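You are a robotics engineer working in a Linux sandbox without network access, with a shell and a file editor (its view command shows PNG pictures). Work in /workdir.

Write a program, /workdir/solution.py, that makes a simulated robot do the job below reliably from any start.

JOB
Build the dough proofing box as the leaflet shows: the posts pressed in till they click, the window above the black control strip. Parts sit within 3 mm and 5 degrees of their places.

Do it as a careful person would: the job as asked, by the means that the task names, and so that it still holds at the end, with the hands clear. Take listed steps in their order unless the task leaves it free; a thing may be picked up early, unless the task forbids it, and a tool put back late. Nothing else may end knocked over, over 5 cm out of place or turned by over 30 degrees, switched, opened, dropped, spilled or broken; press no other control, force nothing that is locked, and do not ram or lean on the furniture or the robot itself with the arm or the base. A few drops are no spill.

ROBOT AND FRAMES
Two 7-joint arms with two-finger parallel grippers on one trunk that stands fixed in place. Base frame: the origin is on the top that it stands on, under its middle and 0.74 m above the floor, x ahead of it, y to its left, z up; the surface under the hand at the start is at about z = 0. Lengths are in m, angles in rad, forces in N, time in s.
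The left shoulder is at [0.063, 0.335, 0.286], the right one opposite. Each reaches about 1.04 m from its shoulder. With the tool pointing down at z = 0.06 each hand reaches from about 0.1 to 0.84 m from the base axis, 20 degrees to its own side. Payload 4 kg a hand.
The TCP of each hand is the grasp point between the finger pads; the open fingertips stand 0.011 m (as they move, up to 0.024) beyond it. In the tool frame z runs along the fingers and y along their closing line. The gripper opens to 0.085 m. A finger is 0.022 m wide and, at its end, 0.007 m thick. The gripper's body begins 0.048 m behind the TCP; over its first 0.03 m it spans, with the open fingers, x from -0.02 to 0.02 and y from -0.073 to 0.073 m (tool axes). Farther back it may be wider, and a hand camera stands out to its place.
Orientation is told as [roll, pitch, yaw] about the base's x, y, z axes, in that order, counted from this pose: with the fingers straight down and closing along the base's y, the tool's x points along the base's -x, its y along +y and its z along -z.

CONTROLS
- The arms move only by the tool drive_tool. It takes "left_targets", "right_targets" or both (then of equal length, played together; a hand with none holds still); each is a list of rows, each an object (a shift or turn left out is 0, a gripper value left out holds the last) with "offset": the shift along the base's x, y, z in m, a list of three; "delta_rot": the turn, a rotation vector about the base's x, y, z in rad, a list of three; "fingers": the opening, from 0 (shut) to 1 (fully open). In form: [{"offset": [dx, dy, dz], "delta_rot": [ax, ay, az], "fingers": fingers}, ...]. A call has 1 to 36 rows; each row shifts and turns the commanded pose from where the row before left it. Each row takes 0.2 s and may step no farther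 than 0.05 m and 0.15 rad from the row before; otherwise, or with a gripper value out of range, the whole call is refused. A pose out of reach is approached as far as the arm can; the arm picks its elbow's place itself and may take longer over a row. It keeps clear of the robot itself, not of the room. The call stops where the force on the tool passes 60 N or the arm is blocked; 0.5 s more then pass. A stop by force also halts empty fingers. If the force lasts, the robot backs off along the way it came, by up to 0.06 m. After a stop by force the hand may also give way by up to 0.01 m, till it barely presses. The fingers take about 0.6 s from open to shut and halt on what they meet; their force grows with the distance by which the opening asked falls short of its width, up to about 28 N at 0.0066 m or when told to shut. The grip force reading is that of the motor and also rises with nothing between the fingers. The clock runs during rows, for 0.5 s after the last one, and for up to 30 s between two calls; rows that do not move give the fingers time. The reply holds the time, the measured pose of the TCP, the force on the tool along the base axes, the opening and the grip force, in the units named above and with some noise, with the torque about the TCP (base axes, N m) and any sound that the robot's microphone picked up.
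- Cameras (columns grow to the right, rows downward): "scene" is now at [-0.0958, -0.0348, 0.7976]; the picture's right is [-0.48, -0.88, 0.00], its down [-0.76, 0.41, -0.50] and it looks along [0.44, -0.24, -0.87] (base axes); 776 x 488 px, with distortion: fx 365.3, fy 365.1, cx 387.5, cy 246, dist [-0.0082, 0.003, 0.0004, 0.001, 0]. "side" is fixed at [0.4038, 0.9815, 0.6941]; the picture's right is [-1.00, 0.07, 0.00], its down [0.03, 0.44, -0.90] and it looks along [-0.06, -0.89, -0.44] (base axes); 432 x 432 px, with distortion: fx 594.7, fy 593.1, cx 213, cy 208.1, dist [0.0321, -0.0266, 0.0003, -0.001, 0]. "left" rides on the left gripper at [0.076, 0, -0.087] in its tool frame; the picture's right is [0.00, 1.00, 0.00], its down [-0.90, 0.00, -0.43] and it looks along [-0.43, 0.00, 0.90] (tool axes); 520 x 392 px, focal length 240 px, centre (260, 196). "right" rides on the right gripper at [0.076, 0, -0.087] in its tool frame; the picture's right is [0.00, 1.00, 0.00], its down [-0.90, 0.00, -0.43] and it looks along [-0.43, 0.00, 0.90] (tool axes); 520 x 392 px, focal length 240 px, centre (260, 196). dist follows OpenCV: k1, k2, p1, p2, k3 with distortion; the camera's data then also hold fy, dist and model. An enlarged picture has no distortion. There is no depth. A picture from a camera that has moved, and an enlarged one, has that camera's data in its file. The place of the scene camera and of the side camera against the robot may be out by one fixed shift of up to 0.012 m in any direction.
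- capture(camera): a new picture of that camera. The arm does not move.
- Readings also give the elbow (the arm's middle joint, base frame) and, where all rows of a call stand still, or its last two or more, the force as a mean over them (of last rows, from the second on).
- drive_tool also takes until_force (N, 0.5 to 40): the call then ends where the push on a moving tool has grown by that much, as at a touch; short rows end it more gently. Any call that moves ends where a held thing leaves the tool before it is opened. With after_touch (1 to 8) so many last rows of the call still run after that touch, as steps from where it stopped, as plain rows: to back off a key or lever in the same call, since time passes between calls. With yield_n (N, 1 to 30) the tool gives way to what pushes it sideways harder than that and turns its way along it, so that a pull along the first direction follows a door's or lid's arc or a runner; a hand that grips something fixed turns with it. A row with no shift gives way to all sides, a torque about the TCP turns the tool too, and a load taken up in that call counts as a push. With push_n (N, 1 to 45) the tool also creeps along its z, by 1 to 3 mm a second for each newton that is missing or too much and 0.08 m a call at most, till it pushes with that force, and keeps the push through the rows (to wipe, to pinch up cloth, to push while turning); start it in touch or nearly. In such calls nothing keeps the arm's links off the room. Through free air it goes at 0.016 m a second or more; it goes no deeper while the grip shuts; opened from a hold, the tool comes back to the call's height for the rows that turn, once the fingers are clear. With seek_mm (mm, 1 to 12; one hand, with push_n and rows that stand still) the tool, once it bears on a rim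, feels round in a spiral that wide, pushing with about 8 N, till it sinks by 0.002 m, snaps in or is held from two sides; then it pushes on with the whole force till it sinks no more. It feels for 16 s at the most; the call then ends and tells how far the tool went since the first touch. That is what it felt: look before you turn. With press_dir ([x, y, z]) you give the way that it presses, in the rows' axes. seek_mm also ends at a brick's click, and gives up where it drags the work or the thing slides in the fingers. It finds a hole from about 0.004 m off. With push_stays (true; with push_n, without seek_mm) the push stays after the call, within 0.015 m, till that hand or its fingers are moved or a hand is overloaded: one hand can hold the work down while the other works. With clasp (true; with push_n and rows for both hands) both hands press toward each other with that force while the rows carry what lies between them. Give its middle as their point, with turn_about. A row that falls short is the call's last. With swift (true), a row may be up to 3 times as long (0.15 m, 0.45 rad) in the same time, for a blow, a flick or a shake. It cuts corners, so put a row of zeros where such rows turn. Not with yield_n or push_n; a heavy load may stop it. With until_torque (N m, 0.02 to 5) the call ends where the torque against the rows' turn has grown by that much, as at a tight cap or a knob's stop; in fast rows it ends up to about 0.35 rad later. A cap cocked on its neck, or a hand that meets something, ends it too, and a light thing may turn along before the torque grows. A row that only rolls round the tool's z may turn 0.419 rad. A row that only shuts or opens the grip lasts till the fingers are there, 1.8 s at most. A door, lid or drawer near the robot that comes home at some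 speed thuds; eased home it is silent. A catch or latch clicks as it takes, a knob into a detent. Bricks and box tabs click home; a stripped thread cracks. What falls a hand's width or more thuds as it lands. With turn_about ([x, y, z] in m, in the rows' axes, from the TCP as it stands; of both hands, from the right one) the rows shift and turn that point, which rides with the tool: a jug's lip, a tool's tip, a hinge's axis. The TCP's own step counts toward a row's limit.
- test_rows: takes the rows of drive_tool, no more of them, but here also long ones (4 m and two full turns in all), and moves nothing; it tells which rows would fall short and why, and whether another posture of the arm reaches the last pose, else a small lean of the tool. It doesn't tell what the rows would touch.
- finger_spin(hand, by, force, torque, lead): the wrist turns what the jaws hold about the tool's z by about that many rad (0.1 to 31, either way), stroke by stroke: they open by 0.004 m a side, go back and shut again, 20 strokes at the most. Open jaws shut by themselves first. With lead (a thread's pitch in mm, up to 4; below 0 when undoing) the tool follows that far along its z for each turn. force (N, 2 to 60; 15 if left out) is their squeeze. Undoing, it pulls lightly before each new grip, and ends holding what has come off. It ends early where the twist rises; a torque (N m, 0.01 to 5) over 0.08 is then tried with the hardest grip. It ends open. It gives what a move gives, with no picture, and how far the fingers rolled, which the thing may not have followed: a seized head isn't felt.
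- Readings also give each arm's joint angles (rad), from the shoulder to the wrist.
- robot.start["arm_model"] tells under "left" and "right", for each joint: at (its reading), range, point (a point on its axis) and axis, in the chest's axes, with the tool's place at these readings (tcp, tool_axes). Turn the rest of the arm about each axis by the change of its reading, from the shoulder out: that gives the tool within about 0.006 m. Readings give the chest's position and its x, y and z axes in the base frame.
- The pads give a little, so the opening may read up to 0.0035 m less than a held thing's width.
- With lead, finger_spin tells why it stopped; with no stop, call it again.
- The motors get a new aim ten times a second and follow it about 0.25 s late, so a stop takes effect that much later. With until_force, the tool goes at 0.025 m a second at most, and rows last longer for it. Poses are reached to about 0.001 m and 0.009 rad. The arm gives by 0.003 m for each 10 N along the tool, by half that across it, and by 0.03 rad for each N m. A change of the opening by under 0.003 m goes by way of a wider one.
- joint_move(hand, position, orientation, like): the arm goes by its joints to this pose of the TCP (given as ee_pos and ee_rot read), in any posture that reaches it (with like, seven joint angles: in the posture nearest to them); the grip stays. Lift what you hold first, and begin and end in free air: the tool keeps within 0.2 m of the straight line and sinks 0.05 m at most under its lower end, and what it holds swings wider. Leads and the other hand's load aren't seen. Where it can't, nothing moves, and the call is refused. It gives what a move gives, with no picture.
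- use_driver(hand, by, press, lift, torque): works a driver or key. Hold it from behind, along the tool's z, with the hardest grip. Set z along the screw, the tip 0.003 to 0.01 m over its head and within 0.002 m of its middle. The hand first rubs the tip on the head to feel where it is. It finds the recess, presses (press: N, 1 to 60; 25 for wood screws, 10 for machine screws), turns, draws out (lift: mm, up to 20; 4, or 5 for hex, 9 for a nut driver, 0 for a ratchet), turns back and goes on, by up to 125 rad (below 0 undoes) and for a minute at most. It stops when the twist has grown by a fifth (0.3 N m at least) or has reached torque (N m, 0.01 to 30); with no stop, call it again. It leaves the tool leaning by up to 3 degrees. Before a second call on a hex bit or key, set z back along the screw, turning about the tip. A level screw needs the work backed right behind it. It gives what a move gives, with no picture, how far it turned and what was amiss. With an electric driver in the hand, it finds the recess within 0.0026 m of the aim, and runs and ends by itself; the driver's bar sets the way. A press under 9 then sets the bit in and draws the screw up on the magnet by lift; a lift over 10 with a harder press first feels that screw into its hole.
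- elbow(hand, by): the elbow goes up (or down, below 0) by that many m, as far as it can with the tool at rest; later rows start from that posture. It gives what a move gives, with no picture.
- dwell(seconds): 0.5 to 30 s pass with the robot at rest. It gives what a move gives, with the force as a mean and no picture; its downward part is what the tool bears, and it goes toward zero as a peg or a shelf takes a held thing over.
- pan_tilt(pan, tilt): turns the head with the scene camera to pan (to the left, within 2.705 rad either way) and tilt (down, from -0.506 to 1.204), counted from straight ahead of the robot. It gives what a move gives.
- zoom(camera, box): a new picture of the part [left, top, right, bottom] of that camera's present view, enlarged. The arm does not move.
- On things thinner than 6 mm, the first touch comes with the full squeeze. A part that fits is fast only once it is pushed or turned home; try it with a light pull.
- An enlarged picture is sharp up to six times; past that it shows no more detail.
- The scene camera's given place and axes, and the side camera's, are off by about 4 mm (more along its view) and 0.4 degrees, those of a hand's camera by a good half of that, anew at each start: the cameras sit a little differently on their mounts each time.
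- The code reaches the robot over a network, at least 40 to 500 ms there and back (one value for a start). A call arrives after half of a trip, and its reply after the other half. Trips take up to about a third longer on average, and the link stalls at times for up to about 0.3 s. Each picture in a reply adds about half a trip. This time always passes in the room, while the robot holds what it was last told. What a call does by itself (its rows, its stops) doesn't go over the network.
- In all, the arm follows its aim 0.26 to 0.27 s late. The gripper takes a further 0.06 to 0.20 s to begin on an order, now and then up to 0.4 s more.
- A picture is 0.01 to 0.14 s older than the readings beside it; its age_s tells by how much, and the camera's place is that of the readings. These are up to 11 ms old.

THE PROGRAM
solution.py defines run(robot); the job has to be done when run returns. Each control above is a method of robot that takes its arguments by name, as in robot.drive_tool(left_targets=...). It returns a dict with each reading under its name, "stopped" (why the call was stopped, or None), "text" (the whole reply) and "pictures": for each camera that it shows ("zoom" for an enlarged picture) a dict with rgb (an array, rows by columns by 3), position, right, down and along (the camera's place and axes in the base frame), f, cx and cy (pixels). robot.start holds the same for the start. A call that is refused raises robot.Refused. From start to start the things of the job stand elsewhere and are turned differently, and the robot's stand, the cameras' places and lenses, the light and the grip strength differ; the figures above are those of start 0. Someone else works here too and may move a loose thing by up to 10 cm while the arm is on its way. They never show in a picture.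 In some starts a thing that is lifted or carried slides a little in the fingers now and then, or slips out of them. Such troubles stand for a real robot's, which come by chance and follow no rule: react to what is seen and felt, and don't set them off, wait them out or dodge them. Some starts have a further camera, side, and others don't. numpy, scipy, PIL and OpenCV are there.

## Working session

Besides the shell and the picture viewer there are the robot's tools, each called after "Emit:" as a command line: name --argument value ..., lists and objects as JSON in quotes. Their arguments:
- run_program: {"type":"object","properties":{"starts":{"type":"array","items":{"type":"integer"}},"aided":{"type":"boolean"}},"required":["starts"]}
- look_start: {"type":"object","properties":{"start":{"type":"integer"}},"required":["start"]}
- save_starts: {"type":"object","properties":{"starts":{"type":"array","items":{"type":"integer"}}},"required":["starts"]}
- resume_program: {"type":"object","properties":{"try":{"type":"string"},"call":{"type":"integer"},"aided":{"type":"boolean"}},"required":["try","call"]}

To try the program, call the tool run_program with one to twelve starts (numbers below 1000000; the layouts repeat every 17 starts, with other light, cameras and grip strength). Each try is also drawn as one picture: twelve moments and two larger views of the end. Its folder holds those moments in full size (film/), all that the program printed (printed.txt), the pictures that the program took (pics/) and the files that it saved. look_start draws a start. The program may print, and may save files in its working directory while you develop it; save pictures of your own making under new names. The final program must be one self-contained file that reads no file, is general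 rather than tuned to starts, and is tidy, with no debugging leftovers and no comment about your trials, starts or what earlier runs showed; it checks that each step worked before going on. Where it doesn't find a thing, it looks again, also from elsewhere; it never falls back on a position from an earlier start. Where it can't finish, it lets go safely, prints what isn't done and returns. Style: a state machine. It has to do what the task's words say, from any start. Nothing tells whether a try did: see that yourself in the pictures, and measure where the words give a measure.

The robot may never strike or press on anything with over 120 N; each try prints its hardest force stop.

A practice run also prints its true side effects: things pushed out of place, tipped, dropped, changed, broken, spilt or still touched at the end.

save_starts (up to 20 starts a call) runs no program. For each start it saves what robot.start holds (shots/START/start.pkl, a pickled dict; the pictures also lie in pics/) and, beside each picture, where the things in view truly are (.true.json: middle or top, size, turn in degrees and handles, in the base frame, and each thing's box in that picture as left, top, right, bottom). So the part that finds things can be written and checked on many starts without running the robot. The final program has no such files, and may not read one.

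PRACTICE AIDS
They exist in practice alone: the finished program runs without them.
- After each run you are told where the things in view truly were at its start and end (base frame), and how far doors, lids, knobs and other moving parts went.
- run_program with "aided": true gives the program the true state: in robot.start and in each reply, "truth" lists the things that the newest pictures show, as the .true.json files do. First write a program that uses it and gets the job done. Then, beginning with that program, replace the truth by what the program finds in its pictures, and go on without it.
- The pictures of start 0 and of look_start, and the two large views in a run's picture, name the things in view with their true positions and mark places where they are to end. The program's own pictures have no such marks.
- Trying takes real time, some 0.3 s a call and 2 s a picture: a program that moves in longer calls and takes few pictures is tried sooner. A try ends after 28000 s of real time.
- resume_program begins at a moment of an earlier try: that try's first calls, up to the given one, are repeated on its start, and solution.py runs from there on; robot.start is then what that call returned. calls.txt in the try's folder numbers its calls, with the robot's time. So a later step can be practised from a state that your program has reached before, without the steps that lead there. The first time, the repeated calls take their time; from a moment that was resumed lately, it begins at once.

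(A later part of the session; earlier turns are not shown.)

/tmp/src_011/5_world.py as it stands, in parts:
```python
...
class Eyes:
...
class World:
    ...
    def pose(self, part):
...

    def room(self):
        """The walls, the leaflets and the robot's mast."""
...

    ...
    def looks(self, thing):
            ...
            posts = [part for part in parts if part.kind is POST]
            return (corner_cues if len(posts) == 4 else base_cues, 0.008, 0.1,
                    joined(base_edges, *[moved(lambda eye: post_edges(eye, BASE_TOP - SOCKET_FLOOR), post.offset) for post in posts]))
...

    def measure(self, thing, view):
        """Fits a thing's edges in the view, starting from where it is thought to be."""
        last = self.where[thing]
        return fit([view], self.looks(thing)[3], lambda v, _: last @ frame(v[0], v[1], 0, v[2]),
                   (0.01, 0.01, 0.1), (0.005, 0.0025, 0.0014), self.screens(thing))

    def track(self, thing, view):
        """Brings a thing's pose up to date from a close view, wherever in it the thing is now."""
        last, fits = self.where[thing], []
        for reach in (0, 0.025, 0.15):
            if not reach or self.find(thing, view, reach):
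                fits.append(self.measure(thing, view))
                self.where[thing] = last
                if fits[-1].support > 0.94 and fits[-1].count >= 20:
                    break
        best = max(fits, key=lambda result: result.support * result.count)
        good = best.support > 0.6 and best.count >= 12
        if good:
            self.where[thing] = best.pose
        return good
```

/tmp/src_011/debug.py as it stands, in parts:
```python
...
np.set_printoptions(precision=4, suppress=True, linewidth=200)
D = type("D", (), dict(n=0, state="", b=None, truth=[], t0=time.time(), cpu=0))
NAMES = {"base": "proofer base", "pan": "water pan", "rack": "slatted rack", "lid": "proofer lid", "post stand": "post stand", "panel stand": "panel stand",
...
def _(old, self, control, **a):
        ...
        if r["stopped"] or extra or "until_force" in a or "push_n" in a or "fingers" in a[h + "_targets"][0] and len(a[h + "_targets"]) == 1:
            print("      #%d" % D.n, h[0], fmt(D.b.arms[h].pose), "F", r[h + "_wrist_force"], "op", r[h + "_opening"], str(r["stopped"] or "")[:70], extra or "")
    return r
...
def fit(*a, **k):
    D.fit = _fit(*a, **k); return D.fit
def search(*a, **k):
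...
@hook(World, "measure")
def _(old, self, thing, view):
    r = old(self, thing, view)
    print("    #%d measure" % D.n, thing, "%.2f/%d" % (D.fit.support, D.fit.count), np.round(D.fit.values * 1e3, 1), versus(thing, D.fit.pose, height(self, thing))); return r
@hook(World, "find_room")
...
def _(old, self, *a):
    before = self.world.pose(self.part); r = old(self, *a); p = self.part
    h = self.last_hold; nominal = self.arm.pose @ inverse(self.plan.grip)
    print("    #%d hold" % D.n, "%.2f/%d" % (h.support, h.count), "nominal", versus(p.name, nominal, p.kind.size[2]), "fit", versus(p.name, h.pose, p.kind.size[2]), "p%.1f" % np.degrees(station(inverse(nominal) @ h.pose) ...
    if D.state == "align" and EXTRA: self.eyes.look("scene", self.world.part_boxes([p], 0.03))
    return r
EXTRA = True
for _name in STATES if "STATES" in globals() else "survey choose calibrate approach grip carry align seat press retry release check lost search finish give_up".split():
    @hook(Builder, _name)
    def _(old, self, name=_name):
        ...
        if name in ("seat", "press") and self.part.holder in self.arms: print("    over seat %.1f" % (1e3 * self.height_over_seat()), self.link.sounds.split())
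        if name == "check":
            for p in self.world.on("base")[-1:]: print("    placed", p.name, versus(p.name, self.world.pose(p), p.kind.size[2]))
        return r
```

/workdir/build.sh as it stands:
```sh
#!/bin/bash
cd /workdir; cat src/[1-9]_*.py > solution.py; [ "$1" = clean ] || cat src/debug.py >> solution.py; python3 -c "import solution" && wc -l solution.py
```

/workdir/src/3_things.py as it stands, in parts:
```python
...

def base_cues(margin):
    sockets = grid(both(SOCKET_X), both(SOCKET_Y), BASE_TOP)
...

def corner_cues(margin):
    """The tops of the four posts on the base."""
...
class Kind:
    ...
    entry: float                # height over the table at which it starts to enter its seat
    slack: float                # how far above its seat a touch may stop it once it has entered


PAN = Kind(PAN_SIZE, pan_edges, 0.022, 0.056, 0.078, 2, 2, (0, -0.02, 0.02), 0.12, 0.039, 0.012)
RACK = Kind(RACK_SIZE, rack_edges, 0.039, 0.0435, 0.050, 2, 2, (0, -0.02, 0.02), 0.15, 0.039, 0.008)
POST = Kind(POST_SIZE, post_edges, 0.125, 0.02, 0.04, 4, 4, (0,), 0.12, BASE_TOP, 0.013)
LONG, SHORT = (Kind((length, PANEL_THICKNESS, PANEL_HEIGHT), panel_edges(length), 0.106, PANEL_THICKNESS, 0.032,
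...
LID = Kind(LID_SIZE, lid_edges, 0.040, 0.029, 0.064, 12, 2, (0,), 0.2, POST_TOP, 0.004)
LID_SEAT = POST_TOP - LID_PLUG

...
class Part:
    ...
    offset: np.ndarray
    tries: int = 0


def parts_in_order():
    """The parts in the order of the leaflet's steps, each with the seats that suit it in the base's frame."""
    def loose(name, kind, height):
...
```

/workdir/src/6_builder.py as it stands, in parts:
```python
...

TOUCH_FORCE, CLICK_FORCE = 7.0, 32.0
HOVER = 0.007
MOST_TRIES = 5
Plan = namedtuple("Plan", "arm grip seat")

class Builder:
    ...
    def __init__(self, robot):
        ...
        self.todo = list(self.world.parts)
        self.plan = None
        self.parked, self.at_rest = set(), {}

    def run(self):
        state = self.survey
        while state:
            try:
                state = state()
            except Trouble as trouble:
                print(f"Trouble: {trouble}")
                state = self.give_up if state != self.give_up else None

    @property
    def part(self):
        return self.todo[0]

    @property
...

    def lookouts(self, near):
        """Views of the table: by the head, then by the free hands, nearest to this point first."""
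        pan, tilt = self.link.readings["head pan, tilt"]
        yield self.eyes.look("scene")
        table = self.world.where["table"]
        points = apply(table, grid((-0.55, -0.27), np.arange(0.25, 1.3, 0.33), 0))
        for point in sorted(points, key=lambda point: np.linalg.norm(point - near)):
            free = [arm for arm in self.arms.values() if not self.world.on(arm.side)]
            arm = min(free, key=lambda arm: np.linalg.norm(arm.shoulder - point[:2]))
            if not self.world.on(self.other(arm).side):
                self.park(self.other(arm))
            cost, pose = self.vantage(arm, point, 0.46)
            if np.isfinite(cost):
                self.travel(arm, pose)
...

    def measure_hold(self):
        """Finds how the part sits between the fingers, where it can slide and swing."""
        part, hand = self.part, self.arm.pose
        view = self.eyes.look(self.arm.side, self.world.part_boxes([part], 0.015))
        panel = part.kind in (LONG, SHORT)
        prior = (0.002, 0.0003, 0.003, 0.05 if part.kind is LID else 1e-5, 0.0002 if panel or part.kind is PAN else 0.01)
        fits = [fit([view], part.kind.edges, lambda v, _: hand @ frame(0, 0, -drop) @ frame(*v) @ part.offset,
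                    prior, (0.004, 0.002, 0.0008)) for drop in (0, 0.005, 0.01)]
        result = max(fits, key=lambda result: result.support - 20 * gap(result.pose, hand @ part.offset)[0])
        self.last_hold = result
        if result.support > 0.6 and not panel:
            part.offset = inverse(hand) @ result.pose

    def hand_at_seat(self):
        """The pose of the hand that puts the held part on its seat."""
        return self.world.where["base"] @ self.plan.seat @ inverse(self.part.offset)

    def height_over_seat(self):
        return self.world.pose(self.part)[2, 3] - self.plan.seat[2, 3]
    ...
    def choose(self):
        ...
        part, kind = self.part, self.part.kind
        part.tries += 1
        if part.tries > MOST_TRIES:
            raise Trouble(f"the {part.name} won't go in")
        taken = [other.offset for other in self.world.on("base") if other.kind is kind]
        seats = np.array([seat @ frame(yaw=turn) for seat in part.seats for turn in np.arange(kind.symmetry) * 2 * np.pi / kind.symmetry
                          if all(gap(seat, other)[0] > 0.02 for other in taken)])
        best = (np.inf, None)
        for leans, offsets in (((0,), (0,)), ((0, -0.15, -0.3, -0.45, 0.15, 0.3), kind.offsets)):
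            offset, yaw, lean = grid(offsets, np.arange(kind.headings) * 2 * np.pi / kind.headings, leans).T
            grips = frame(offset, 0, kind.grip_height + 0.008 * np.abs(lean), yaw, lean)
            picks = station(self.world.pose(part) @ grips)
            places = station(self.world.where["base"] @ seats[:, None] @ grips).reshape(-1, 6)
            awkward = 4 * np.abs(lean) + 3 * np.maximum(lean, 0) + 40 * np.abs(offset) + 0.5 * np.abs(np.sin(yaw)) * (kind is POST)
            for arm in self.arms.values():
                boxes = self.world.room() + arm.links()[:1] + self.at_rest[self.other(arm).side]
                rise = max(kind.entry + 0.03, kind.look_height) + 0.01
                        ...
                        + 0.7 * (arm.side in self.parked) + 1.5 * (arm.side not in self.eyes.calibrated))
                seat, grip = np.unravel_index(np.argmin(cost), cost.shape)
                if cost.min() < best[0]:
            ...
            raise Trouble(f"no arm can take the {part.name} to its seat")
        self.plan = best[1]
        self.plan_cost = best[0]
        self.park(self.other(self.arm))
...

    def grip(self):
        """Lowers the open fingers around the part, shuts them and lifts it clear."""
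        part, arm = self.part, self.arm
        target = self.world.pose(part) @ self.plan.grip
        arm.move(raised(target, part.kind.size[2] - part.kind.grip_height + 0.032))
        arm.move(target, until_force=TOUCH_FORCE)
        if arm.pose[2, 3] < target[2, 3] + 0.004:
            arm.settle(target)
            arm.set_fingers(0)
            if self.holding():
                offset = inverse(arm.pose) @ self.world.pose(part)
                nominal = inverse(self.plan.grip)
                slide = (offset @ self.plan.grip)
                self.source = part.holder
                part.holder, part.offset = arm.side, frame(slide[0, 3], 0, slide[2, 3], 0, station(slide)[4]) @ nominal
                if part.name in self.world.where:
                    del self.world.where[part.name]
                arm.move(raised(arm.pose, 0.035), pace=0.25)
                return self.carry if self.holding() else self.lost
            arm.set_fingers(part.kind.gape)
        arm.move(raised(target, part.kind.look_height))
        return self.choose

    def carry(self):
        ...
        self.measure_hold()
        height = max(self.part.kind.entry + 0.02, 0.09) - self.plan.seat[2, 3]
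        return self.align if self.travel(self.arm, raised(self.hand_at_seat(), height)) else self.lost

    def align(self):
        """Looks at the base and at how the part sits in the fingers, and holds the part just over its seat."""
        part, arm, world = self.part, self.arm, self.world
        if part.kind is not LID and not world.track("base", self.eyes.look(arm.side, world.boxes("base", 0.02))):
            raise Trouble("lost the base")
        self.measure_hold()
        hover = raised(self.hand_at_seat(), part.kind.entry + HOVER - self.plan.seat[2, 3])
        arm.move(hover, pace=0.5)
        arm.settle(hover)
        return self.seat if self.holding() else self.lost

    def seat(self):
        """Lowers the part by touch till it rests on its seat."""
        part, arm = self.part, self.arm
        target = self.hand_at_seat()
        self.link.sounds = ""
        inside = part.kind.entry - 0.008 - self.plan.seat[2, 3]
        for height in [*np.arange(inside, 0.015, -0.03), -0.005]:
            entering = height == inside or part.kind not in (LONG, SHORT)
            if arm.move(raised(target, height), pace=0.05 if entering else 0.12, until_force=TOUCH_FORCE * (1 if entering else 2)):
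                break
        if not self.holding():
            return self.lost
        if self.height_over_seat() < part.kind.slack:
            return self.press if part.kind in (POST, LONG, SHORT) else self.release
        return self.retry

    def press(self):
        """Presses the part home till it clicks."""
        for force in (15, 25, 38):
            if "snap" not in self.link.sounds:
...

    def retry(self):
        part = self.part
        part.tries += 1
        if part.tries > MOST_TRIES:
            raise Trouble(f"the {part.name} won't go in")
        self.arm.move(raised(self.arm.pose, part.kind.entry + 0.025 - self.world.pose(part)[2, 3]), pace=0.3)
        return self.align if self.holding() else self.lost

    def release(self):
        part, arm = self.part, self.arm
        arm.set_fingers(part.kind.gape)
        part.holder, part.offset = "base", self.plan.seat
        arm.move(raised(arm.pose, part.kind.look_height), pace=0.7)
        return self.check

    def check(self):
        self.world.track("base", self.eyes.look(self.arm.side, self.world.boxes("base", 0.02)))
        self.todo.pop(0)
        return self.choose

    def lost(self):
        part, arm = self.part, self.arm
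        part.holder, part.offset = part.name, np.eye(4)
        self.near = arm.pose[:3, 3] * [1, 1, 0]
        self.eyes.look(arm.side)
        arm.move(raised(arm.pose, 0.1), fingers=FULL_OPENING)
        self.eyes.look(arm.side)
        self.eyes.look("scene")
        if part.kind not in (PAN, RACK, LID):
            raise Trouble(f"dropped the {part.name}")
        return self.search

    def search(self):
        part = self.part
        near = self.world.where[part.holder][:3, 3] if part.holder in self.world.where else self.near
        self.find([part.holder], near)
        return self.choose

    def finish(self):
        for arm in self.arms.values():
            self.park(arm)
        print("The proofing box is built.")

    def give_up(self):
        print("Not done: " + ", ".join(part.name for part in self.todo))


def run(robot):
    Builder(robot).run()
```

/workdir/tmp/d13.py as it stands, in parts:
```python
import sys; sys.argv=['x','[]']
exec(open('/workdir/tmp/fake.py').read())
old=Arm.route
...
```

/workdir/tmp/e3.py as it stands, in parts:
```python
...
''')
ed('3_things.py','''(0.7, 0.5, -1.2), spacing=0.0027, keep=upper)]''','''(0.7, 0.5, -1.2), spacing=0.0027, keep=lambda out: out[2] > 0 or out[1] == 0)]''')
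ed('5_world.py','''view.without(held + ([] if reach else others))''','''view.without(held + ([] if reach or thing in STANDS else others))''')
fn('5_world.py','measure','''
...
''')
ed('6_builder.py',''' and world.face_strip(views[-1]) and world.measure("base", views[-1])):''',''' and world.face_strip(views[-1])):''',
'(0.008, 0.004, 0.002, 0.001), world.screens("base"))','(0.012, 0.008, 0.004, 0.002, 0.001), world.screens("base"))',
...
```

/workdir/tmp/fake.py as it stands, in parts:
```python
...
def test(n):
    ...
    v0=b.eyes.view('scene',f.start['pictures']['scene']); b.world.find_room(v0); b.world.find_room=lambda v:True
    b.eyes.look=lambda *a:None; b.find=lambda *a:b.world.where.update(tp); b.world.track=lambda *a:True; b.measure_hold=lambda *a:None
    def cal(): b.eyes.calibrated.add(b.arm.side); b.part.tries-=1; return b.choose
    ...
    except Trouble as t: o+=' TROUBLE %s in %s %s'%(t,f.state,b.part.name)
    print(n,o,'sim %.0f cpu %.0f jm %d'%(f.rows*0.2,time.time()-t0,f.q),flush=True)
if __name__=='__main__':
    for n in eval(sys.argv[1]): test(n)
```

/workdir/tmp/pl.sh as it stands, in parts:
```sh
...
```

```bash
cd /workdir; cat > tmp/e1.py <<'EOF'
exec(open('/workdir/tmp/ed.py').read())
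ed('3_things.py',
'''def parts_in_order():''','''def solid(kind, pose):
    """The boxes that closely enclose a part."""
    sizes = [(*LID_SIZE[:2], LID_TOP), (LID.width, LID.width, LID_SIZE[2])] if kind is LID else [kind.size]
    return [block(pose, size) for size in sizes]


def parts_in_order():''',
'''LID_SEAT = POST_TOP - LID_PLUG''','''PANELS = (LONG, SHORT)
LID_SEAT = POST_TOP - LID_PLUG''')
ed('5_world.py',
'''    def room(self):''','''    def solids(self, skip=None):
        """The things on the table but for one part, closely boxed."""
        sizes = {"base": (*BASE_SIZE[:2], BASE_TOP), **STANDS}
        return [block(self.where[thing], size) for thing, size in sizes.items()] + [
            box for part in self.parts if part is not skip and part.holder in self.where
            for box in solid(part.kind, self.pose(part))]

    def room(self):''')
fn('5_world.py','measure','''
    def measure(self, thing, view):
        """Fits a thing's edges in the view, starting from where it is thought to be."""
        last = self.where[thing]
        result = fit([view], self.looks(thing)[3], lambda v, _: last @ frame(*v),
                     (0.01, 0.01, 0.001, 0.1), (0.005, 0.003, 0.002), self.screens(thing))
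        return result._replace(pose=result.pose @ frame(z=-result.values[2]))
''')
fn('5_world.py','track','''
    def track(self, thing, view, points=15):
        """Brings a thing's pose up to date from a close view, if that shows so many points of its edges."""
        last = self.where[thing]
        best = self.measure(thing, view)
        for reach in (0.025, 0.15):
            if self.find(thing, view, reach):
                best = max(best, self.measure(thing, view), key=lambda result: result.support * result.count)
                self.where[thing] = last
            if best.support > 0.8:
                break
        if best.support > 0.7 and best.count >= points:
            self.where[thing] = best.pose
        return best
''')
ed('5_world.py','''            return (corner_cues if len(posts) == 4 else base_cues, 0.008, 0.1,''',
'''            return (base_cues([post.offset[:3, 3] for post in posts]), 0.008, 0.1,''')
fn('3_things.py','corner_cues','')
fn('3_things.py','base_cues','''
def base_cues(filled):
    """The base with posts in the sockets at these places."""
    sockets = grid(both(SOCKET_X), both(SOCKET_Y), BASE_TOP)
    taken = np.array([any(np.allclose(socket[:2], post[:2]) for post in filled) for socket in sockets])
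    empty = sockets[~taken]
    tops = (sockets[taken, None] * [1, 1, 0] + grid(both(0.006), both(0.006), POST_TOP)).reshape(-1, 3)

    def model(margin):
        cues = []
        if len(empty):
            cues.append(Cue(COOL, 0.35, *outline(BASE_SIZE[0] / 2, BASE_SIZE[1] / 2, (0, BASE_TOP), margin)))
        if len(empty) > 1:
            cues.append(Cue(LIGHT, 0.35, np.concatenate([empty * [1, 0.6, 1], empty * [0.65, 1, 1]]), np.tile(empty, (2, 1))))
        if len(tops):
            cues.append(Cue(GREEN, 0.3, tops, stacked(tops, grid(both(0.006 + margin), both(0.006 + margin), 0))))
        return cues
    return model
''')
EOF
python3 tmp/e1.py; cat > tmp/t.py <<'EOF'
exec(open('/workdir/tmp/lib.py').read())
import random
random.seed(1)
R={}
fs=[f for f in glob.glob('/workdir/runs/011*/v*_check_*.pkl')+glob.glob('/workdir/runs/011*/v*_align_[lr]*.pkl') if 'lid' not in f]
random.shuffle(fs)
for f in fs[:110]:
    s=load(f); tp=tpose(s,'base')
    if not tp is None and len(tp):
        if np.linalg.norm(s.v.project(tp[:3,3])-[260,196])>400: continue
        old=s.w.where['base']; m0=s.w.measure('base',s.v)
        s.w.where['base']=old@frame(0.04,-0.05,0,0.3); t0=time.time()
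        m=s.w.track('base',s.v); 
        R.setdefault((s.part.name[:4] if s.part else 'end',s.d['state']),[]).append('%.2f/%d>%.2f/%d%s'%(m0.support,m0.count,m.support,m.count,'' if gap(s.w.where['base'],old)[0]<0.004 else '!'))
for k in sorted(R): print(k,' '.join(R[k]))
EOF
time python3 tmp/t.py
```

```text
('back', 'align') 0.87/144>0.21/72! 0.90/296>0.37/106! 0.89/185>0.28/50! 0.91/249>0.73/157! 0.88/253>0.24/75! 0.89/293>0.32/90!
('back', 'check') 0.91/358>0.90/357
('pan', 'align') 1.00/37>0.00/0! 1.00/53>1.00/55! 1.00/103>1.00/103 1.00/63>0.97/65! 1.00/64>0.86/61! 1.00/39>0.00/0! 1.00/44>0.00/0!
('pan', 'check') 1.00/142>1.00/142 1.00/109>1.00/109 1.00/141>1.00/141 1.00/116>1.00/116 1.00/144>1.00/144 1.00/161>1.00/161
('post', 'align') 1.00/46>0.29/4! 1.00/11>0.31/10! 0.90/111>0.38/43! 1.00/39>0.00/0! 0.98/46>0.06/3! 1.00/34>0.11/1! 1.00/46>0.10/5! 0.98/45>0.11/5! 1.00/47>0.30/3! 0.93/156>0.17/27! 1.00/35>0.08/1! 0.92/130>0.12/17! 1.00/47>0.20/4! 1.00/101>0.30/11! 1.00/107>0.05/10! 1.00/54>0.28/20! 1.00/40>0.06/3! 0.87/140>0.16/15! 0.92/141>0.04/4! 1.00/87>0.16/13! 1.00/85>0.15/8! 0.98/48>0.13/5! 1.00/35>0.03/1! 1.00/60>0.15/7! 1.00/56>0.40/4! 1.00/33>0.11/1! 1.00/73>0.13/2! 1.00/64>0.19/11! 1.00/35>0.09/1! 1.00/91>0.13/12! 1.00/53>0.24/17! 0.98/45>0.12/6! 1.00/44>0.36/10! 1.00/36>0.22/4! 1.00/89>0.10/8!
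('post', 'check') 0.99/167>0.99/159 0.94/223>0.93/222 0.96/244>0.96/239 0.96/198>0.96/198 0.95/241>0.95/241 0.98/255>0.97/254 0.92/294>0.93/272 0.97/169>0.14/27! 1.00/177>1.00/168 1.00/178>1.00/178 1.00/170>1.00/164 0.98/247>0.98/247 0.98/175>0.98/175 0.98/160>0.13/17! 0.94/288>0.26/74!
('rack', 'align') 1.00/57>0.02/1! 1.00/57>0.02/1! 1.00/57>0.03/2! 1.00/57>0.02/1! 1.00/13>0.04/2! 1.00/57>0.02/1!
('rack', 'check') 1.00/122>1.00/123 1.00/137>1.00/137 1.00/134>1.00/134 1.00/125>1.00/125 1.00/140>1.00/140 1.00/140>1.00/140
('side', 'align') 0.93/214>0.64/139! 0.94/191>0.43/64! 0.97/276>0.57/184! 0.90/211>0.30/60! 0.93/155>0.24/56! 0.93/193>0.30/46! 0.95/260>0.34/42! 0.94/198>0.54/97! 0.99/205>0.35/94! 0.95/244>0.93/212
('side', 'check') 0.96/294>0.96/293 0.95/322>0.95/286 0.96/358>0.95/328 0.94/190>0.94/189 0.96/331>0.95/326 0.84/239>0.84/193 0.98/306>0.98/295
('wind', 'align') 0.68/23>0.09/8! 0.75/47>0.76/47 0.62/49>0.52/33! 0.80/28>0.20/43! 0.75/58>0.61/41! 0.76/16>0.17/38! 0.67/20>0.17/12!
('wind', 'check') 0.86/201>0.83/147 0.84/202>0.79/146 0.81/199>0.81/199
real	1m2.934s
user	0m57.811s
sys	0m3.520s
```

```bash
cd /workdir; cat > tmp/e1.py <<'EOF'
exec(open('/workdir/tmp/ed.py').read())
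fn('5_world.py','measure','''
    def measure(self, thing, view, doubt=0.01):
        """Fits a thing's edges in the view, starting from where it is thought to be, give or take the doubt."""
        last = self.where[thing]
        result = fit([view], self.looks(thing)[3], lambda v, _: last @ frame(*v),
                     (doubt, doubt, 0.001, 6 * doubt), (0.005, 0.003, 0.002), self.screens(thing))
        return result._replace(pose=result.pose @ frame(z=-result.values[2]))
''')
fn('5_world.py','track','''
    def track(self, thing, view):
        """Brings a thing's pose up to date from a close view, wherever in it the thing is now."""
        last = self.where[thing]
        best = self.measure(thing, view)
        for reach in (0.025, 0.15):
            if self.find(thing, view, reach):
                best = max(best, self.measure(thing, view), key=lambda result: result.support * result.count)
                self.where[thing] = last
            if best.support > 0.8:
                break
        good = best.support > 0.7 and best.count >= (80 if thing == "base" else 15)
        if good:
            self.where[thing] = best.pose
        return good
''')
ed('3_things.py','''    tries: int = 0
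''','''    tries: int = 0

    def __post_init__(self):
        self.home = (self.holder, self.offset)
''')
B='6_builder.py'
ed(B,'''TOUCH_FORCE, CLICK_FORCE = 7.0, 32.0
HOVER = 0.007
MOST_TRIES = 5
''','''LIGHT_TOUCH, FIRM_TOUCH = 3.0, 7.0
HOVER = 0.006
MOST_TRIES = 8
NUDGES = np.array([(0, 0), (0, 0), (1, 0), (-1, 0), (0, 1), (0, -1)]) * 0.002
''',
'''        self.plan = None
''','''        self.plan, self.failed = None, []
        self.misses, self.nudge = 0, np.zeros(2)
''')
fn(B,'run','''
    def run(self):
        state = self.survey
        while state:
            try:
                state = state()
            except Trouble as trouble:
                print(f"Trouble: {trouble}")
                if state == self.give_up:
                    break
                state = self.give_up if state in (self.survey, self.recover) or not self.todo else self.recover
        print("Not done: " + ", ".join(part.name for part in self.todo) if self.todo else "The proofing box is built.")
''',cls='Builder')
fn(B,'lookouts','''
    def lookouts(self, near):
        """Views of the table: by the head, then by the free hands, nearest to this point first."""
        yield self.eyes.look("scene")
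        points = apply(self.world.where["table"], grid((-0.55, -0.27), np.arange(0.25, 1.3, 0.33), 0))
        for point in sorted(points, key=lambda point: np.linalg.norm(point - near)):
            arm = min(self.arms.values(), key=lambda arm: np.linalg.norm(arm.shoulder - point[:2]))
            self.park(self.other(arm))
            cost, pose = self.vantage(arm, point, 0.46)
            if np.isfinite(cost):
                self.travel(arm, pose)
                yield self.eyes.look(arm.side)
''')
fn(B,'measure_hold','''
    def measure_hold(self):
        """Finds how the part sits between the fingers, where it may have slid down."""
        part, hand = self.part, self.arm.pose
        if part.kind in PANELS:
            return
        pose = self.world.pose(part)
        view = self.eyes.look(self.arm.side, [block(raised(pose, -drop), part.kind.size, 0.012) for drop in (0, 0.02)])
        prior = (0.001, 0.0003, 0.002, 0.05 if part.kind is LID else 1e-5, 0.005)
        fits = [fit([view], part.kind.edges, lambda v, _: frame(z=-drop) @ hand @ frame(*v) @ part.offset,
                    prior, (0.003, 0.0015, 0.0008)) for drop in np.arange(-0.004, 0.03, 0.004)]
        result = max(fits, key=lambda result: result.support - 6 * gap(result.pose, pose)[0])
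        if result.support > 0.7:
            part.offset = inverse(hand) @ result.pose
''')
fn(B,'hand_at_seat','''
    def hand_at_seat(self):
        """The pose of the hand that puts the held part on its seat."""
        return self.world.where["base"] @ self.plan.seat @ frame(*self.nudge) @ inverse(self.part.offset)
''')
ed(B,'''        best = (np.inf, None)
        for leans''','''        best, solids = (np.inf, None), self.world.solids(part)
        for leans''',
'''            picks = station(self.world.pose(part) @ grips)
            places = station(self.world.where["base"] @ seats[:, None] @ grips).reshape(-1, 6)
''','''            picks, places = self.world.pose(part) @ grips, self.world.where["base"] @ seats[:, None] @ grips
            free = np.minimum(*(room_left(solids, hand_balls(kind.gape), poses) for poses in (picks, places)))
            picks, places = station(picks), station(places).reshape(-1, 6)
''',
'''+ 0.5 * np.abs(np.sin(yaw)) * (kind is POST)
''','''+ 0.5 * np.abs(np.sin(yaw)) * (kind is POST)
            awkward = awkward + np.where(free < -0.001, np.inf, 3 * np.maximum(1 - free / 0.003, 0))
''',
'''                seat, grip = np.unravel_index''','''                for plan in self.failed:
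                    cost += 3 * (plan.arm is arm) * (1 + np.outer(*(np.isclose(poses, pose).all((1, 2))
                                                                    for poses, pose in ((seats, plan.seat), (grips, plan.grip)))))
                seat, grip = np.unravel_index''',
'''        part.tries += 1
        if part.tries > MOST_TRIES:
            raise Trouble(f"the {part.name} won't go in")
        taken''','''        part.tries += 1
        if part.tries > MOST_TRIES:
            return self.give_up
        taken''',
'''        self.plan = best[1]
''','''        self.plan, self.misses, self.nudge = best[1], 0, np.zeros(2)
''')
fn(B,'grip','''
    def grip(self):
        """Brings the open fingers around the part, shuts them and lifts it clear."""
        part, arm, world = self.part, self.arm, self.world
        target = world.pose(part) @ self.plan.grip
        ready = target @ frame(z=part.kind.size[2] - part.kind.grip_height + 0.032)
        arm.move(ready)
        arm.move(target, until_force=FIRM_TOUCH)
        if gap(arm.pose, target)[0] < 0.004:
            arm.settle(target)
            arm.set_fingers(0)
            if self.holding():
                slide = station(inverse(arm.pose) @ target)
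                world.where.pop(part.name, None)
                part.holder, part.offset = arm.side, frame(slide[0], 0, slide[2], 0, slide[4]) @ inverse(self.plan.grip)
                arm.move(raised(arm.pose, 0.035), pace=0.25)
                return self.carry if self.holding() else self.lost
            arm.set_fingers(part.kind.gape)
        arm.move(ready, pace=0.5)
        self.failed.append(self.plan)
        return self.choose
''')
ed(B,'max(self.part.kind.entry + 0.02, 0.09)','max(self.part.kind.entry + 0.034, 0.1)')
fn(B,'align','''
    def align(self):
        """Looks at the base and at how the part sits in the fingers, and holds the part just over its seat."""
        part, arm, world = self.part, self.arm, self.world
        if part.kind is not LID:
            result = world.measure("base", self.eyes.look(arm.side, world.boxes("base", 0.02)), doubt=0.001)
            if result.support < 0.5:
                raise Trouble("the base isn't where it was")
            if result.support > 0.85:
                world.where["base"] = result.pose
        self.measure_hold()
        hover = raised(self.hand_at_seat(), part.kind.entry + HOVER - self.plan.seat[2, 3])
        arm.move(raised(hover, self.height_over_seat() + self.plan.seat[2, 3] - part.kind.entry - HOVER), pace=0.5)
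        if not arm.move(hover, pace=0.1, until_force=LIGHT_TOUCH):
            arm.settle(hover)
        return self.seat if self.holding() else self.lost
''')
fn(B,'seat','''
    def seat(self):
        """Lowers the part by touch till it rests on its seat."""
        part, arm = self.part, self.arm
        target = self.hand_at_seat()
        self.link.sounds, self.free_torque = "", np.array(arm.reading("torque"))
        inside = max(part.kind.entry - 0.008 - self.plan.seat[2, 3], 0)
        stopped = arm.move(raised(target, inside), pace=0.015, until_force=LIGHT_TOUCH)
        for height in [*np.arange(inside - 0.03, 0.01, -0.03), -0.005]:
            stopped = stopped or arm.move(raised(target, height), pace=0.12 if height > 0 else 0.04,
                                          until_force=FIRM_TOUCH * (2 if part.kind in PANELS else 1))
        if self.holding() and self.height_over_seat() > part.kind.slack:
            self.measure_hold()
        if not self.holding():
            return self.lost
        if "snap" in self.link.sounds or self.height_over_seat() < part.kind.slack:
            return self.press if part.kind in (POST, *PANELS) else self.release
        return self.retry
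''')
fn(B,'retry','''
    def retry(self):
        """Lifts a part that didn't go in and shifts the aim: for a panel, away from the end that bears."""
        part, arm = self.part, self.arm
        self.misses += 1
        if self.misses == len(NUDGES):
            raise Trouble(f"the {part.name} won't go in")
        twist = 0
        if part.kind in PANELS:
            arm.move(raised(arm.pose, -0.0015))
            twist = (np.array(arm.reading("torque")) - self.free_torque) @ self.world.pose(part)[:3, 1]
        self.nudge = self.nudge + [0.0017 * np.sign(twist), 0] if abs(twist) > 0.1 else NUDGES[self.misses]
        arm.move(raised(arm.pose, part.kind.entry + 0.034 - self.world.pose(part)[2, 3]), pace=0.3)
        return self.align if self.holding() else self.lost
''')
fn(B,'release','''
    def release(self):
        """Lets go of the seated part and draws the hand away."""
        self.let_go("base", self.plan.seat)
        return self.check
''')
fn(B,'check','''
    def check(self):
        """Looks whether the part sits on its seat."""
        part, world = self.part, self.world
        view = self.eyes.look(self.arm.side, world.boxes("base", 0.02))
        if part.kind is not LID:
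            world.track("base", view)
        seated = world.pose(part)
        model = (lambda eye: post_edges(eye, BASE_TOP - SOCKET_FLOOR)) if part.kind is POST else part.kind.edges
        self.last_check = fit([view], model, lambda v, _: seated @ frame(*v), (0.003, 0.003, 0.003, 0.03, 0.02, 0.02),
                              (0.005, 0.003, 0.0015), world.screens(part.name))
        self.todo.pop(0)
        self.failed = []
        return self.choose
''')
fn(B,'height_over_seat','''+
    def let_go(self, holder, offset):
        """Opens the fingers, leaving the part at this offset on this holder, and draws the hand away."""
        part, arm = self.part, self.arm
        arm.set_fingers(part.kind.gape)
        part.holder, part.offset = holder, offset
        clear = arm.pose @ frame(z=0.04)
        arm.drive([station(clear), station(raised(clear, part.kind.look_height - 0.04))], pace=0.7)

    def put_back(self):
        """Sets the held part down in its slot, or on a free place of the table."""
        part, arm, world = self.part, self.arm, self.world
        holder, offset = part.home
        if holder == part.name:
            place = self.free_place(arm, world.pose(part), np.linalg.norm(part.kind.size[:2]) / 2 + 0.04, inverse(part.offset))
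        else:
            place = min((world.where[holder] @ offset @ frame(yaw=turn) for turn in part.kind.turns),
                        key=lambda pose: arm.rate(station(pose @ inverse(part.offset))[None], self.fixed(arm), 0.1)[0])
        if self.travel(arm, raised(place @ inverse(part.offset), 0.06)):
            self.measure_hold()
            target = place @ inverse(part.offset)
            arm.settle(raised(target, 0.035))
            arm.move(raised(target, -0.004), pace=0.04, until_force=LIGHT_TOUCH)
        if not self.holding() or world.pose(part)[2, 3] > place[2, 3] + 0.012:
            return False
        world.where.setdefault(holder, place)
        self.let_go(holder, offset)
        return True

    def free_place(self, arm, near, radius, grip):
        """The pose on the table nearest to this one that has this much room around it and is easy to grip."""
        world = self.world
        places = world.table_places(0.03, 0)
        margin = np.min([distance(box, places[:, :3]) for box in world.loose() + self.fixed(arm)], 0)
        margin = np.minimum(margin, apply(inverse(world.where["table"]), places[:, :3])[:, 0] + TABLE_DEPTH)
        cost = np.linalg.norm(places[:, :2] - near[:2, 3], axis=1) + 20 * np.maximum(radius - margin, 0)
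        best = np.argsort(cost)[:30]
        poses = posed(places[best, None] + grid(0, 0, 0, np.arange(8) * np.pi / 4)).reshape(-1, 4, 4)
        return poses[np.argmin(np.repeat(10 * cost[best], 8) + arm.rate(station(poses @ grip), self.fixed(arm), 0.1))]
''')
fn(B,'lost','''
    def recover(self):
        """Frees the hand after a step that failed, and looks at the base afresh."""
        if self.plan is None:
            return self.give_up
        self.failed.append(self.plan)
        arm = self.arm
        if self.part.holder == arm.side and not self.put_back():
            return self.lost
        self.look_for("base")
        return self.choose

    def lost(self):
        part, arm = self.part, self.arm
        near = self.world.pose(part)[:3, 3] * [1, 1, 0]
        arm.set_fingers(FULL_OPENING)
        part.holder, part.offset = part.name, np.eye(4)
        self.eyes.look(arm.side)
        arm.move(raised(arm.pose, max(0.36 - arm.pose[2, 3], 0)))
        azimuth = np.arctan2(*(near[:2] - arm.shoulder)[::-1])
        for turn, ahead, aside in ((0, 0, 0), (1.2, 0.1, 0.0), (0.6, 0, 0.1), (-0.6, 0, -0.1), (-1.2, -0.1, 0)):
            cost, pose = self.vantage(arm, apply(frame(*near, azimuth), (ahead, aside, 0)), 0.38, azimuth + turn)
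            if np.isfinite(cost):
                self.travel(arm, pose)
                self.link.call("dwell", seconds=0.5)
                self.eyes.look(arm.side)
                self.eyes.look(arm.side, [block(frame(*near), (0.25, 0.25, 0.02))])
        self.park(arm)
        self.eyes.look("scene")
        if part.kind not in (PAN, RACK, LID):
            return self.give_up
        self.find([part.name], near)
        return self.choose
''')
fn(B,'search','''
    def search(self):
        """Looks for a part's holder that isn't where it was."""
        self.find([self.part.holder], self.world.pose(self.part)[:3, 3])
        return self.choose
''')
fn(B,'holding','''+
    def look_for(self, thing):
        """Measures a thing from close by, after a search if it isn't where it was."""
        arm, world = self.arm, self.world
        for _ in range(3):
            self.park(self.other(arm))
            self.travel(arm, self.vantage(arm, world.where[thing][:3, 3], 0.42)[1])
            if world.track(thing, self.eyes.look(arm.side, world.boxes(thing, 0.05))):
                return
            self.find([thing], world.where[thing][:3, 3])
        raise Trouble(f"can't make out the {thing}")
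''')
fn(B,'finish','''
    def finish(self):
        """Takes both hands away."""
        for arm in self.arms.values():
            self.park(arm)
''')
fn(B,'give_up','''
    def give_up(self):
        """Sets down what a hand still holds and takes both hands away."""
        if self.todo and self.part.holder in self.arms:
            self.arm.move(raised(self.arm.pose, -self.world.pose(self.part)[2, 3] - 0.01), pace=0.1, until_force=LIGHT_TOUCH)
            self.let_go(self.part.name, np.eye(4))
        if "table" in self.world.where:
            self.finish()
''')
ed(B,'for turn in np.arange(kind.symmetry) * 2 * np.pi / kind.symmetry\n','for turn in kind.turns\n')
ed('3_things.py','''    slack: float                # how far above its seat a touch may stop it once it has entered
''','''    slack: float                # how far above its seat a touch may stop it once it has entered

    @property
    def turns(self):
        return np.arange(self.symmetry) * 2 * np.pi / self.symmetry
''')
ed('debug.py','''def _(old, self, thing, view):
    r = old(self, thing, view)
    print("    #%d measure"''','''def _(old, self, thing, view, **k):
    r = old(self, thing, view, **k)
    print("    #%d measure"''',
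'''    before = self.world.pose(self.part); r = old(self, *a); p = self.part
    h = self.last_hold; nominal = self.arm.pose @ inverse(self.plan.grip)
    print("    #%d hold" % D.n, "%.2f/%d" % (h.support, h.count), "nominal", versus(p.name, nominal, p.kind.size[2]), "fit", versus(p.name, h.pose, p.kind.size[2]), "p%.1f" % np.degrees(station(inverse(nominal) @ h.pose)[4]))
''','''    D.fits = []; r = old(self, *a); p = self.part
    if not D.fits: self.eyes.look(self.arm.side, self.world.part_boxes([p], 0.015))
    nominal = self.arm.pose @ inverse(self.plan.grip); h = self.world.pose(p)
    print("    #%d hold" % D.n, "%.2f" % max([f.support for f in D.fits] + [0]), "nominal", versus(p.name, nominal, p.kind.size[2]), "fit", versus(p.name, h, p.kind.size[2]), "p%.1f" % np.degrees(station(inverse(nominal) @ h)[4]))
''',
'EXTRA = True','EXTRA = False',
'D.fit = _fit(*a, **k); return D.fit','D.fit = _fit(*a, **k); D.fits.append(D.fit); return D.fit',
'dict(n=0,','dict(n=0, fits=[],',
'''for _name in STATES if "STATES" in globals() else "survey choose calibrate approach grip carry align seat press retry release check lost search finish give_up".split():''',
'''_names = list(Builder.__dict__)
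for _name in [n for n in _names[_names.index("survey"):] if not n.startswith("_")]:''',
'''        if name == "check":
            for p in self.world.on("base")[-1:]: print("    placed", p.name, versus(p.name, self.world.pose(p), p.kind.size[2]))''',
'''        if name == "retry": print("    nudge", self.nudge * 1e3)
        if name == "check":
            for p in self.world.on("base")[-1:]: print("    placed", p.name, versus(p.name, self.world.pose(p), p.kind.size[2]), "fit %.2f/%d" % (D.fit.support, D.fit.count), np.round(D.fit.values * 1e3, 1))''',
'''"F", r[h + "_wrist_force"],''','''"F", r[h + "_wrist_force"], "T", r[h + "_torque"],''')
ed('../tmp/fake.py',"b.measure_hold=lambda *a:None","b.measure_hold=lambda *a:None; b.world.measure=lambda *a,**k:Fit(None,None,0.7,9); b.check=lambda:(b.todo.pop(0),b.choose)[1]; b.link.__class__.sounds=property(lambda s:'snap',lambda s,v:None)")
EOF
python3 tmp/e1.py; ./build.sh; time tmp/pl.sh
```

```text
1658 solution.pybash: tmp/pl.sh: Permission denied

real	0m0.001s
user	0m0.000s
sys	0m0.000s
```

```bash
cd /workdir; time bash tmp/pl.sh
```

```text
0  pa:r2.9(0,0.30) ra:r2.1(-20,0.15) po:r0.0 po:r0.1 po:r0.5 TROUBLE no arm can take the post 4 to its seat in choose post 4 sim 179 cpu 3 jm 4
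1  pa:r1.5 ra:r0.3 po:r0.1 po:l0.8 po:l0.1 po:l0.2 ba:l0.2 si:r0.7 si:r0.0 wi:r2.8 li:r2.1(0,0.30) sim 399 cpu 7 jm 2
2  pa:r1.9(0,0.15) ra:r0.1 po:l0.9 po:l0.2 po:l1.3 po:l4.2(0,0.30) ba:l0.3 si:l0.3 si:l2.6(0,0.30) wi:l2.5 li:l0.1 sim 436 cpu 7 jm 13
3  pa:r0.9 ra:r0.4 po:l0.9 po:l0.2 po:l0.3 po:l0.2 ba:l0.2 si:l0.1 si:l0.2 wi:r0.9 li:l0.8 sim 443 cpu 6 jm 14
   !! miss 0.000 room 0.008 carry window [ 1.306  0.833  0.084  0.65  -0.161  1.547  0.714]
4  pa:r4.5(-20,0.30) ra:r3.1(0,0.30) po:r0.1 po:r0.1 po:r1.7 po:r2.7(0,0.30) ba:r0.2 si:r0.1 si:r2.1 wi:l2.4(-15,-0.15) li:r0.7 sim 438 cpu 8 jm 17
5  pa:r1.2 ra:r1.2 po:l0.9 po:l0.2 po:l0.2 po:l0.2 ba:l0.4 si:l0.2 si:l0.2 wi:l1.6 li:r1.1 sim 426 cpu 7 jm 12
6  pa:r3.3(20,0.00) ra:r0.3 po:r0.1 po:l0.9 po:l0.5 po:l0.4 ba:l1.0 si:l2.1(15,0.15) si:r4.2(0,-0.15) wi:r2.8 li:l3.1 sim 439 cpu 10 jm 15
7  pa:r2.9(0,0.30) ra:r0.2 po:l1.7 po:l0.3 po:l1.2 po:l2.8 ba:l0.2 si:l0.4 si:l3.4 wi:r2.6(0,-0.15) li:l0.7 sim 473 cpu 10 jm 19
8  pa:r4.2 ra:r0.2 po:r0.1 po:r0.1 po:l1.3 po:l1.0 ba:l0.3 si:r0.7 si:r3.6 wi:r1.4 li:r2.2(0,0.30) sim 410 cpu 9 jm 8
9  pa:r0.9 ra:r0.2 po:r0.1 po:r0.1 po:r0.1 po:r0.7 ba:r0.2 si:r0.0 si:r0.1 wi:r0.2 li:r1.1 sim 403 cpu 5 jm 10
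10  pa:r0.8 ra:r0.1 po:r0.2 po:r0.2 po:r0.3 po:l0.9 ba:r0.7 si:r0.2 si:r3.3 wi:r0.1 li:r0.0 sim 430 cpu 6 jm 13
   !! miss 0.000 room 0.010 carry side panel 2 [ 1.389  0.942  0.191  0.42  -0.158  1.786 -0.228]
11  pa:r2.0(0,0.15) ra:r1.2(0,0.15) po:r0.1 po:r0.1 po:r2.3(0,0.30) po:r3.2(0,0.30) ba:r0.0 si:r0.2 si:l5.3(15,0.00) wi:l0.4 li:r1.9(0,0.15) sim 416 cpu 9 jm 9
12  pa:r4.4(0,0.30) ra:r5.1(0,0.15) po:r0.2 po:r0.2 po:r1.6(0,0.15) po:r2.2(0,0.30) ba:r0.1 si:r0.6 si:r4.6(-15,0.30) wi:r2.1(0,0.30) li:r0.1 sim 442 cpu 10 jm 15
   !! miss 0.000 room 0.006 approach pan [-0.93   0.187  0.16   2.306 -0.051  0.802 -0.007]
   !! miss 0.000 room 0.006 approach pan [-0.978  0.447  0.117  2.415 -0.137  0.436  0.082]
   !! miss 0.000 room 0.003 grip pan [-0.986  0.479  0.109  2.41  -0.145  0.409  0.09 ]
   !! miss 0.000 room 0.006 grip pan [-1.011  0.567  0.076  2.438 -0.173  0.292  0.114]
   !! miss 0.000 room 0.006 grip pan [-1.011  0.567  0.076  2.438 -0.173  0.292  0.114]
   !! miss 0.000 room 0.006 grip pan [-0.974  0.444  0.122  2.415 -0.14   0.44   0.085]
   !! miss 0.000 room 0.006 carry pan [ 0.441  0.602 -0.281  1.71   0.068  0.959 -0.796]
13  pa:r7.8(20,0.15) ra:r0.3 po:r0.1 po:r0.4 po:l1.0 po:l0.3 ba:l0.2 si:l0.6 si:r0.8 wi:r2.2 li:r1.6(0,0.15) sim 414 cpu 9 jm 9
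   !! miss 0.000 room -0.005 approach window [ 1.4    0.842  0.29   0.871 -0.484  1.081  0.649]
14  pa:r0.8 ra:r0.1 po:l0.9 po:l0.1 po:l1.4 po:l2.5 ba:l0.2 si:l0.7 si:r3.0(0,-0.45) wi:r4.2(0,-0.45) li:l1.1 sim 464 cpu 11 jm 21
15  pa:r1.1 ra:r0.2 po:r0.0 po:r0.0 po:l0.9 po:l0.3 ba:l0.1 si:l0.2 si:l0.2 wi:l0.0 li:l1.7(0,-0.30) sim 398 cpu 7 jm 6
16  pa:r1.6 ra:r0.8 po:r0.1 po:r0.1 po:r0.1 po:l1.6 ba:l0.1 si:l0.2 si:r0.7 wi:r0.7 li:r2.4 sim 424 cpu 7 jm 12
real	1m8.468s
user	1m56.247s
sys	0m1.049s
```

```bash
cd /workdir; cat > tmp/t.py <<'EOF'
import sys; sys.argv=['x']
src=open('/workdir/tmp/fake.py').read().split("if __name__")[0].replace("    print(n,o,","    globals()['B']=b; print(n,o,")
exec(src)
test(0); b=B; w=b.world
print(station(w.where['base']),[station(w.pose(p))[:2] for p in w.on('base')])
part=b.part; kind=POST
taken=[o.offset for o in w.on('base') if o.kind is kind]
seat=[s for s in part.seats if all(gap(s,o)[0]>0.02 for o in taken)][0]; P=w.where['base']@seat; print(station(P))
for arm in b.arms.values():
  print(arm.side, station(arm.pose), arm.angles)
  for lean in (0,-0.3,-0.45,-0.6,-0.75,0.3,0.45):
    o=[]
    for yaw in np.arange(4)*np.pi/2:
        g=frame(0,0,0.125+0.008*abs(lean),yaw,lean); st=station(P@g)[None]
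        high=st+[0,0,0.11,0,0,0]; paths=np.concatenate([high[:,None],between(high,st,4)],1)
        ang,j,miss=arm.chain.follow(arm.chain.upright(high),paths)
        o.append('%5.1f %.3f %.3f %.3f f%.3f|'%(arm.chain.strain(ang)[0],arm.clearance(paths,j,arm.links()[:1])[0],arm.clearance(paths,j,b.at_rest[b.other(arm).side])[0],arm.clearance(paths,j,w.room())[0],room_left(w.solids(part),hand_balls(0.04),P@g)))
    print(lean,*o)
EOF
python3 tmp/t.py
```

```text
0  pa:r2.9(0,0.30) ra:r2.1(-20,0.15) po:r0.0 po:r0.1 po:r0.5 TROUBLE no arm can take the post 4 to its seat in choose post 4 sim 179 cpu 6 jm 4
[ 0.264 -0.251  0.     2.758 -0.     0.   ] [array([ 0.264, -0.251]), array([ 0.264, -0.251]), array([ 0.326, -0.351]), array([ 0.378, -0.222]), array([ 0.202, -0.151])]
[ 0.15  -0.28   0.014  2.758 -0.     0.   ]
left [ 0.151  0.658  0.36   1.3   -0.     0.   ] [-1.304  0.066  0.     1.62   0.     1.455  0.004]
0   0.0 0.287 -0.044 0.077 f0.055|   0.0 0.287 -0.040 0.077 f0.055|   0.0 0.287 -0.030 0.077 f0.055|   0.1 0.287 -0.030 0.077 f0.055|
-0.3   1.1 0.285 -0.026 0.115 f0.057|   0.0 0.285 -0.022 0.106 f0.057|   0.0 0.291 -0.044 0.034 f0.058|   inf 0.295 -0.064 0.046 f0.058|
-0.45   inf 0.286 -0.031 0.131 f0.059|   0.0 0.285 -0.021 0.125 f0.059|   0.0 0.291 -0.046 0.010 f0.059|   inf 0.299 -0.087 0.022 f0.058|
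-0.6   inf 0.291 -0.015 0.143 f0.062|   0.0 0.283 -0.021 0.141 f0.061|   0.0 0.289 -0.045 -0.019 f0.059|   inf 0.290 -0.082 -0.004 f0.059|
-0.75   inf 0.291 -0.006 0.116 f0.064|   0.0 0.276 -0.021 0.152 f0.048|   0.0 0.287 -0.049 -0.042 f0.061|   inf 0.224 -0.061 -0.037 f0.060|
0.3   0.0 0.291 -0.044 0.034 f0.058|   inf 0.295 -0.064 0.046 f0.058|   1.1 0.285 -0.005 0.115 f0.057|   0.0 0.285 -0.020 0.106 f0.036|
0.45   0.0 0.291 -0.046 0.010 f0.059|   inf 0.296 -0.086 0.025 f0.058|   inf 0.286 -0.005 0.131 f0.046|   0.0 0.285 -0.021 0.125 f0.018|
right [ 0.202 -0.151  0.254  1.187 -0.     0.   ] [ 0.347 -0.13  -0.474  2.145 -0.066  1.113  0.398]
0   inf -0.025 0.473 0.189 f0.055|   inf -0.030 0.492 0.204 f0.055|   inf -0.009 0.473 0.193 f0.055|   inf -0.009 0.438 0.193 f0.055|
-0.3   inf -0.006 0.480 0.199 f0.057|   inf -0.012 0.417 0.192 f0.057|   inf -0.027 0.431 0.137 f0.058|   inf -0.028 0.448 0.108 f0.058|
-0.45   6.1 -0.012 0.484 0.199 f0.059|   5.6 -0.005 0.381 0.181 f0.059|   inf -0.028 0.407 0.096 f0.059|   inf -0.036 0.379 0.054 f0.058|
-0.6   inf -0.003 0.487 0.199 f0.062|   inf -0.003 0.345 0.175 f0.061|   inf -0.034 0.390 0.079 f0.059|   inf -0.045 0.403 0.105 f0.059|
-0.75   inf 0.005 0.490 0.199 f0.064|   inf -0.004 0.314 0.172 f0.048|   inf -0.040 0.380 0.071 f0.061|   inf -0.048 0.466 0.175 f0.060|
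0.3   inf -0.027 0.431 0.137 f0.058|   inf -0.046 0.449 0.109 f0.058|   inf 0.006 0.480 0.199 f0.057|   inf -0.002 0.416 0.165 f0.036|
0.45   inf -0.028 0.407 0.096 f0.059|   inf -0.037 0.378 0.053 f0.058|   3.3 0.006 0.484 0.199 f0.046|   2.2 -0.003 0.381 0.154 f0.018|
```

```bash
cd /workdir; tail -12 runs/011_start0/log.txt | cut -c1-330; tail -3 runs/011_start0/calls.txt | cut -c1-400; grep -h "out of reach\|would meet" runs/0*/log.txt | cut -c1-260 | head; ls runs/011_start0/film
```

```text
    #183 measure base 0.93/184 [ 0.2  0.2 -0.3]  TRUE-EST(0.7 0.3 0.5 y0.3 tilt0)
    #183 find base 0.025 0.52 NO
    #183 find base 0.15 0.57 (0.1290 -0.2759 0.0000 y82.0 p0.0) TRUE-EST(42.4 -130.3 0.5 y-14.0 tilt0)
    #183 measure base 0.15/37 [9.3 2.2 6.8]  TRUE-EST(32.1 -132.8 0.5 y-14.4 tilt0)
    placed post 4  TRUE-EST(-0.2 -0.4 0.5 y-0.7 tilt0)
#183 t=311 real=534 CHOOSE back panel
    plan left grip (0.0000 0.0000 0.1072 y0.0 p-8.6) seat (0.0000 0.0700 0.0340 y180.0 p-0.0) cost 1.36
#183 t=311 real=534 APPROACH back panel
      #184 l (0.1499 -0.2773 0.1830 y-22.7 p8.0) F [0.2, 0.2, 0.0] op 0.0318  [('left hand out of reach, approached as far as the arm can', 'row 1 (row 1: the arm would meet the other arm; short by 0.018 m and 0.0 rad)')]
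Trouble: the left arm didn't arrive (None)
#184 t=314 real=536 GIVE_UP back panel
Not done: back panel, side panel 1, side panel 2, window, lid
182 311.3 s drive_tool
183 311.5 s capture
184 313.9 s drive_tool
      #172 l (0.1544 -0.2781 0.2141 y-23.0 p8.5) F [0.9, -0.9, 0.1] op 0.0199  [('left hand out of reach, approached as far as the arm can', 'row 20 (row 20: the arm would meet the other arm; short by 0.004 m and 0.017 rad)')]
      #182 l (0.1503 -0.2772 0.1828 y-22.6 p7.9) F [-0.4, -1.2, 0.2] op 0.0399  [('left hand out of reach, approached as far as the arm can', 'row 3 (row 3: the arm would meet the other arm; short by 0.016 m and 0.0 rad)')]
      #184 l (0.1499 -0.2773 0.1830 y-22.7 p8.0) F [0.2, 0.2, 0.0] op 0.0318  [('left hand out of reach, approached as far as the arm can', 'row 1 (row 1: the arm would meet the other arm; short by 0.018 m and 0.0 rad)')]
00_0s.png
01_20s.png
02_37s.png
03_67s.png
04_88s.png
05_104s.png
06_124s.png
07_153s.png
08_183s.png
09_231s.png
10_274s.png
11_314s.png
```

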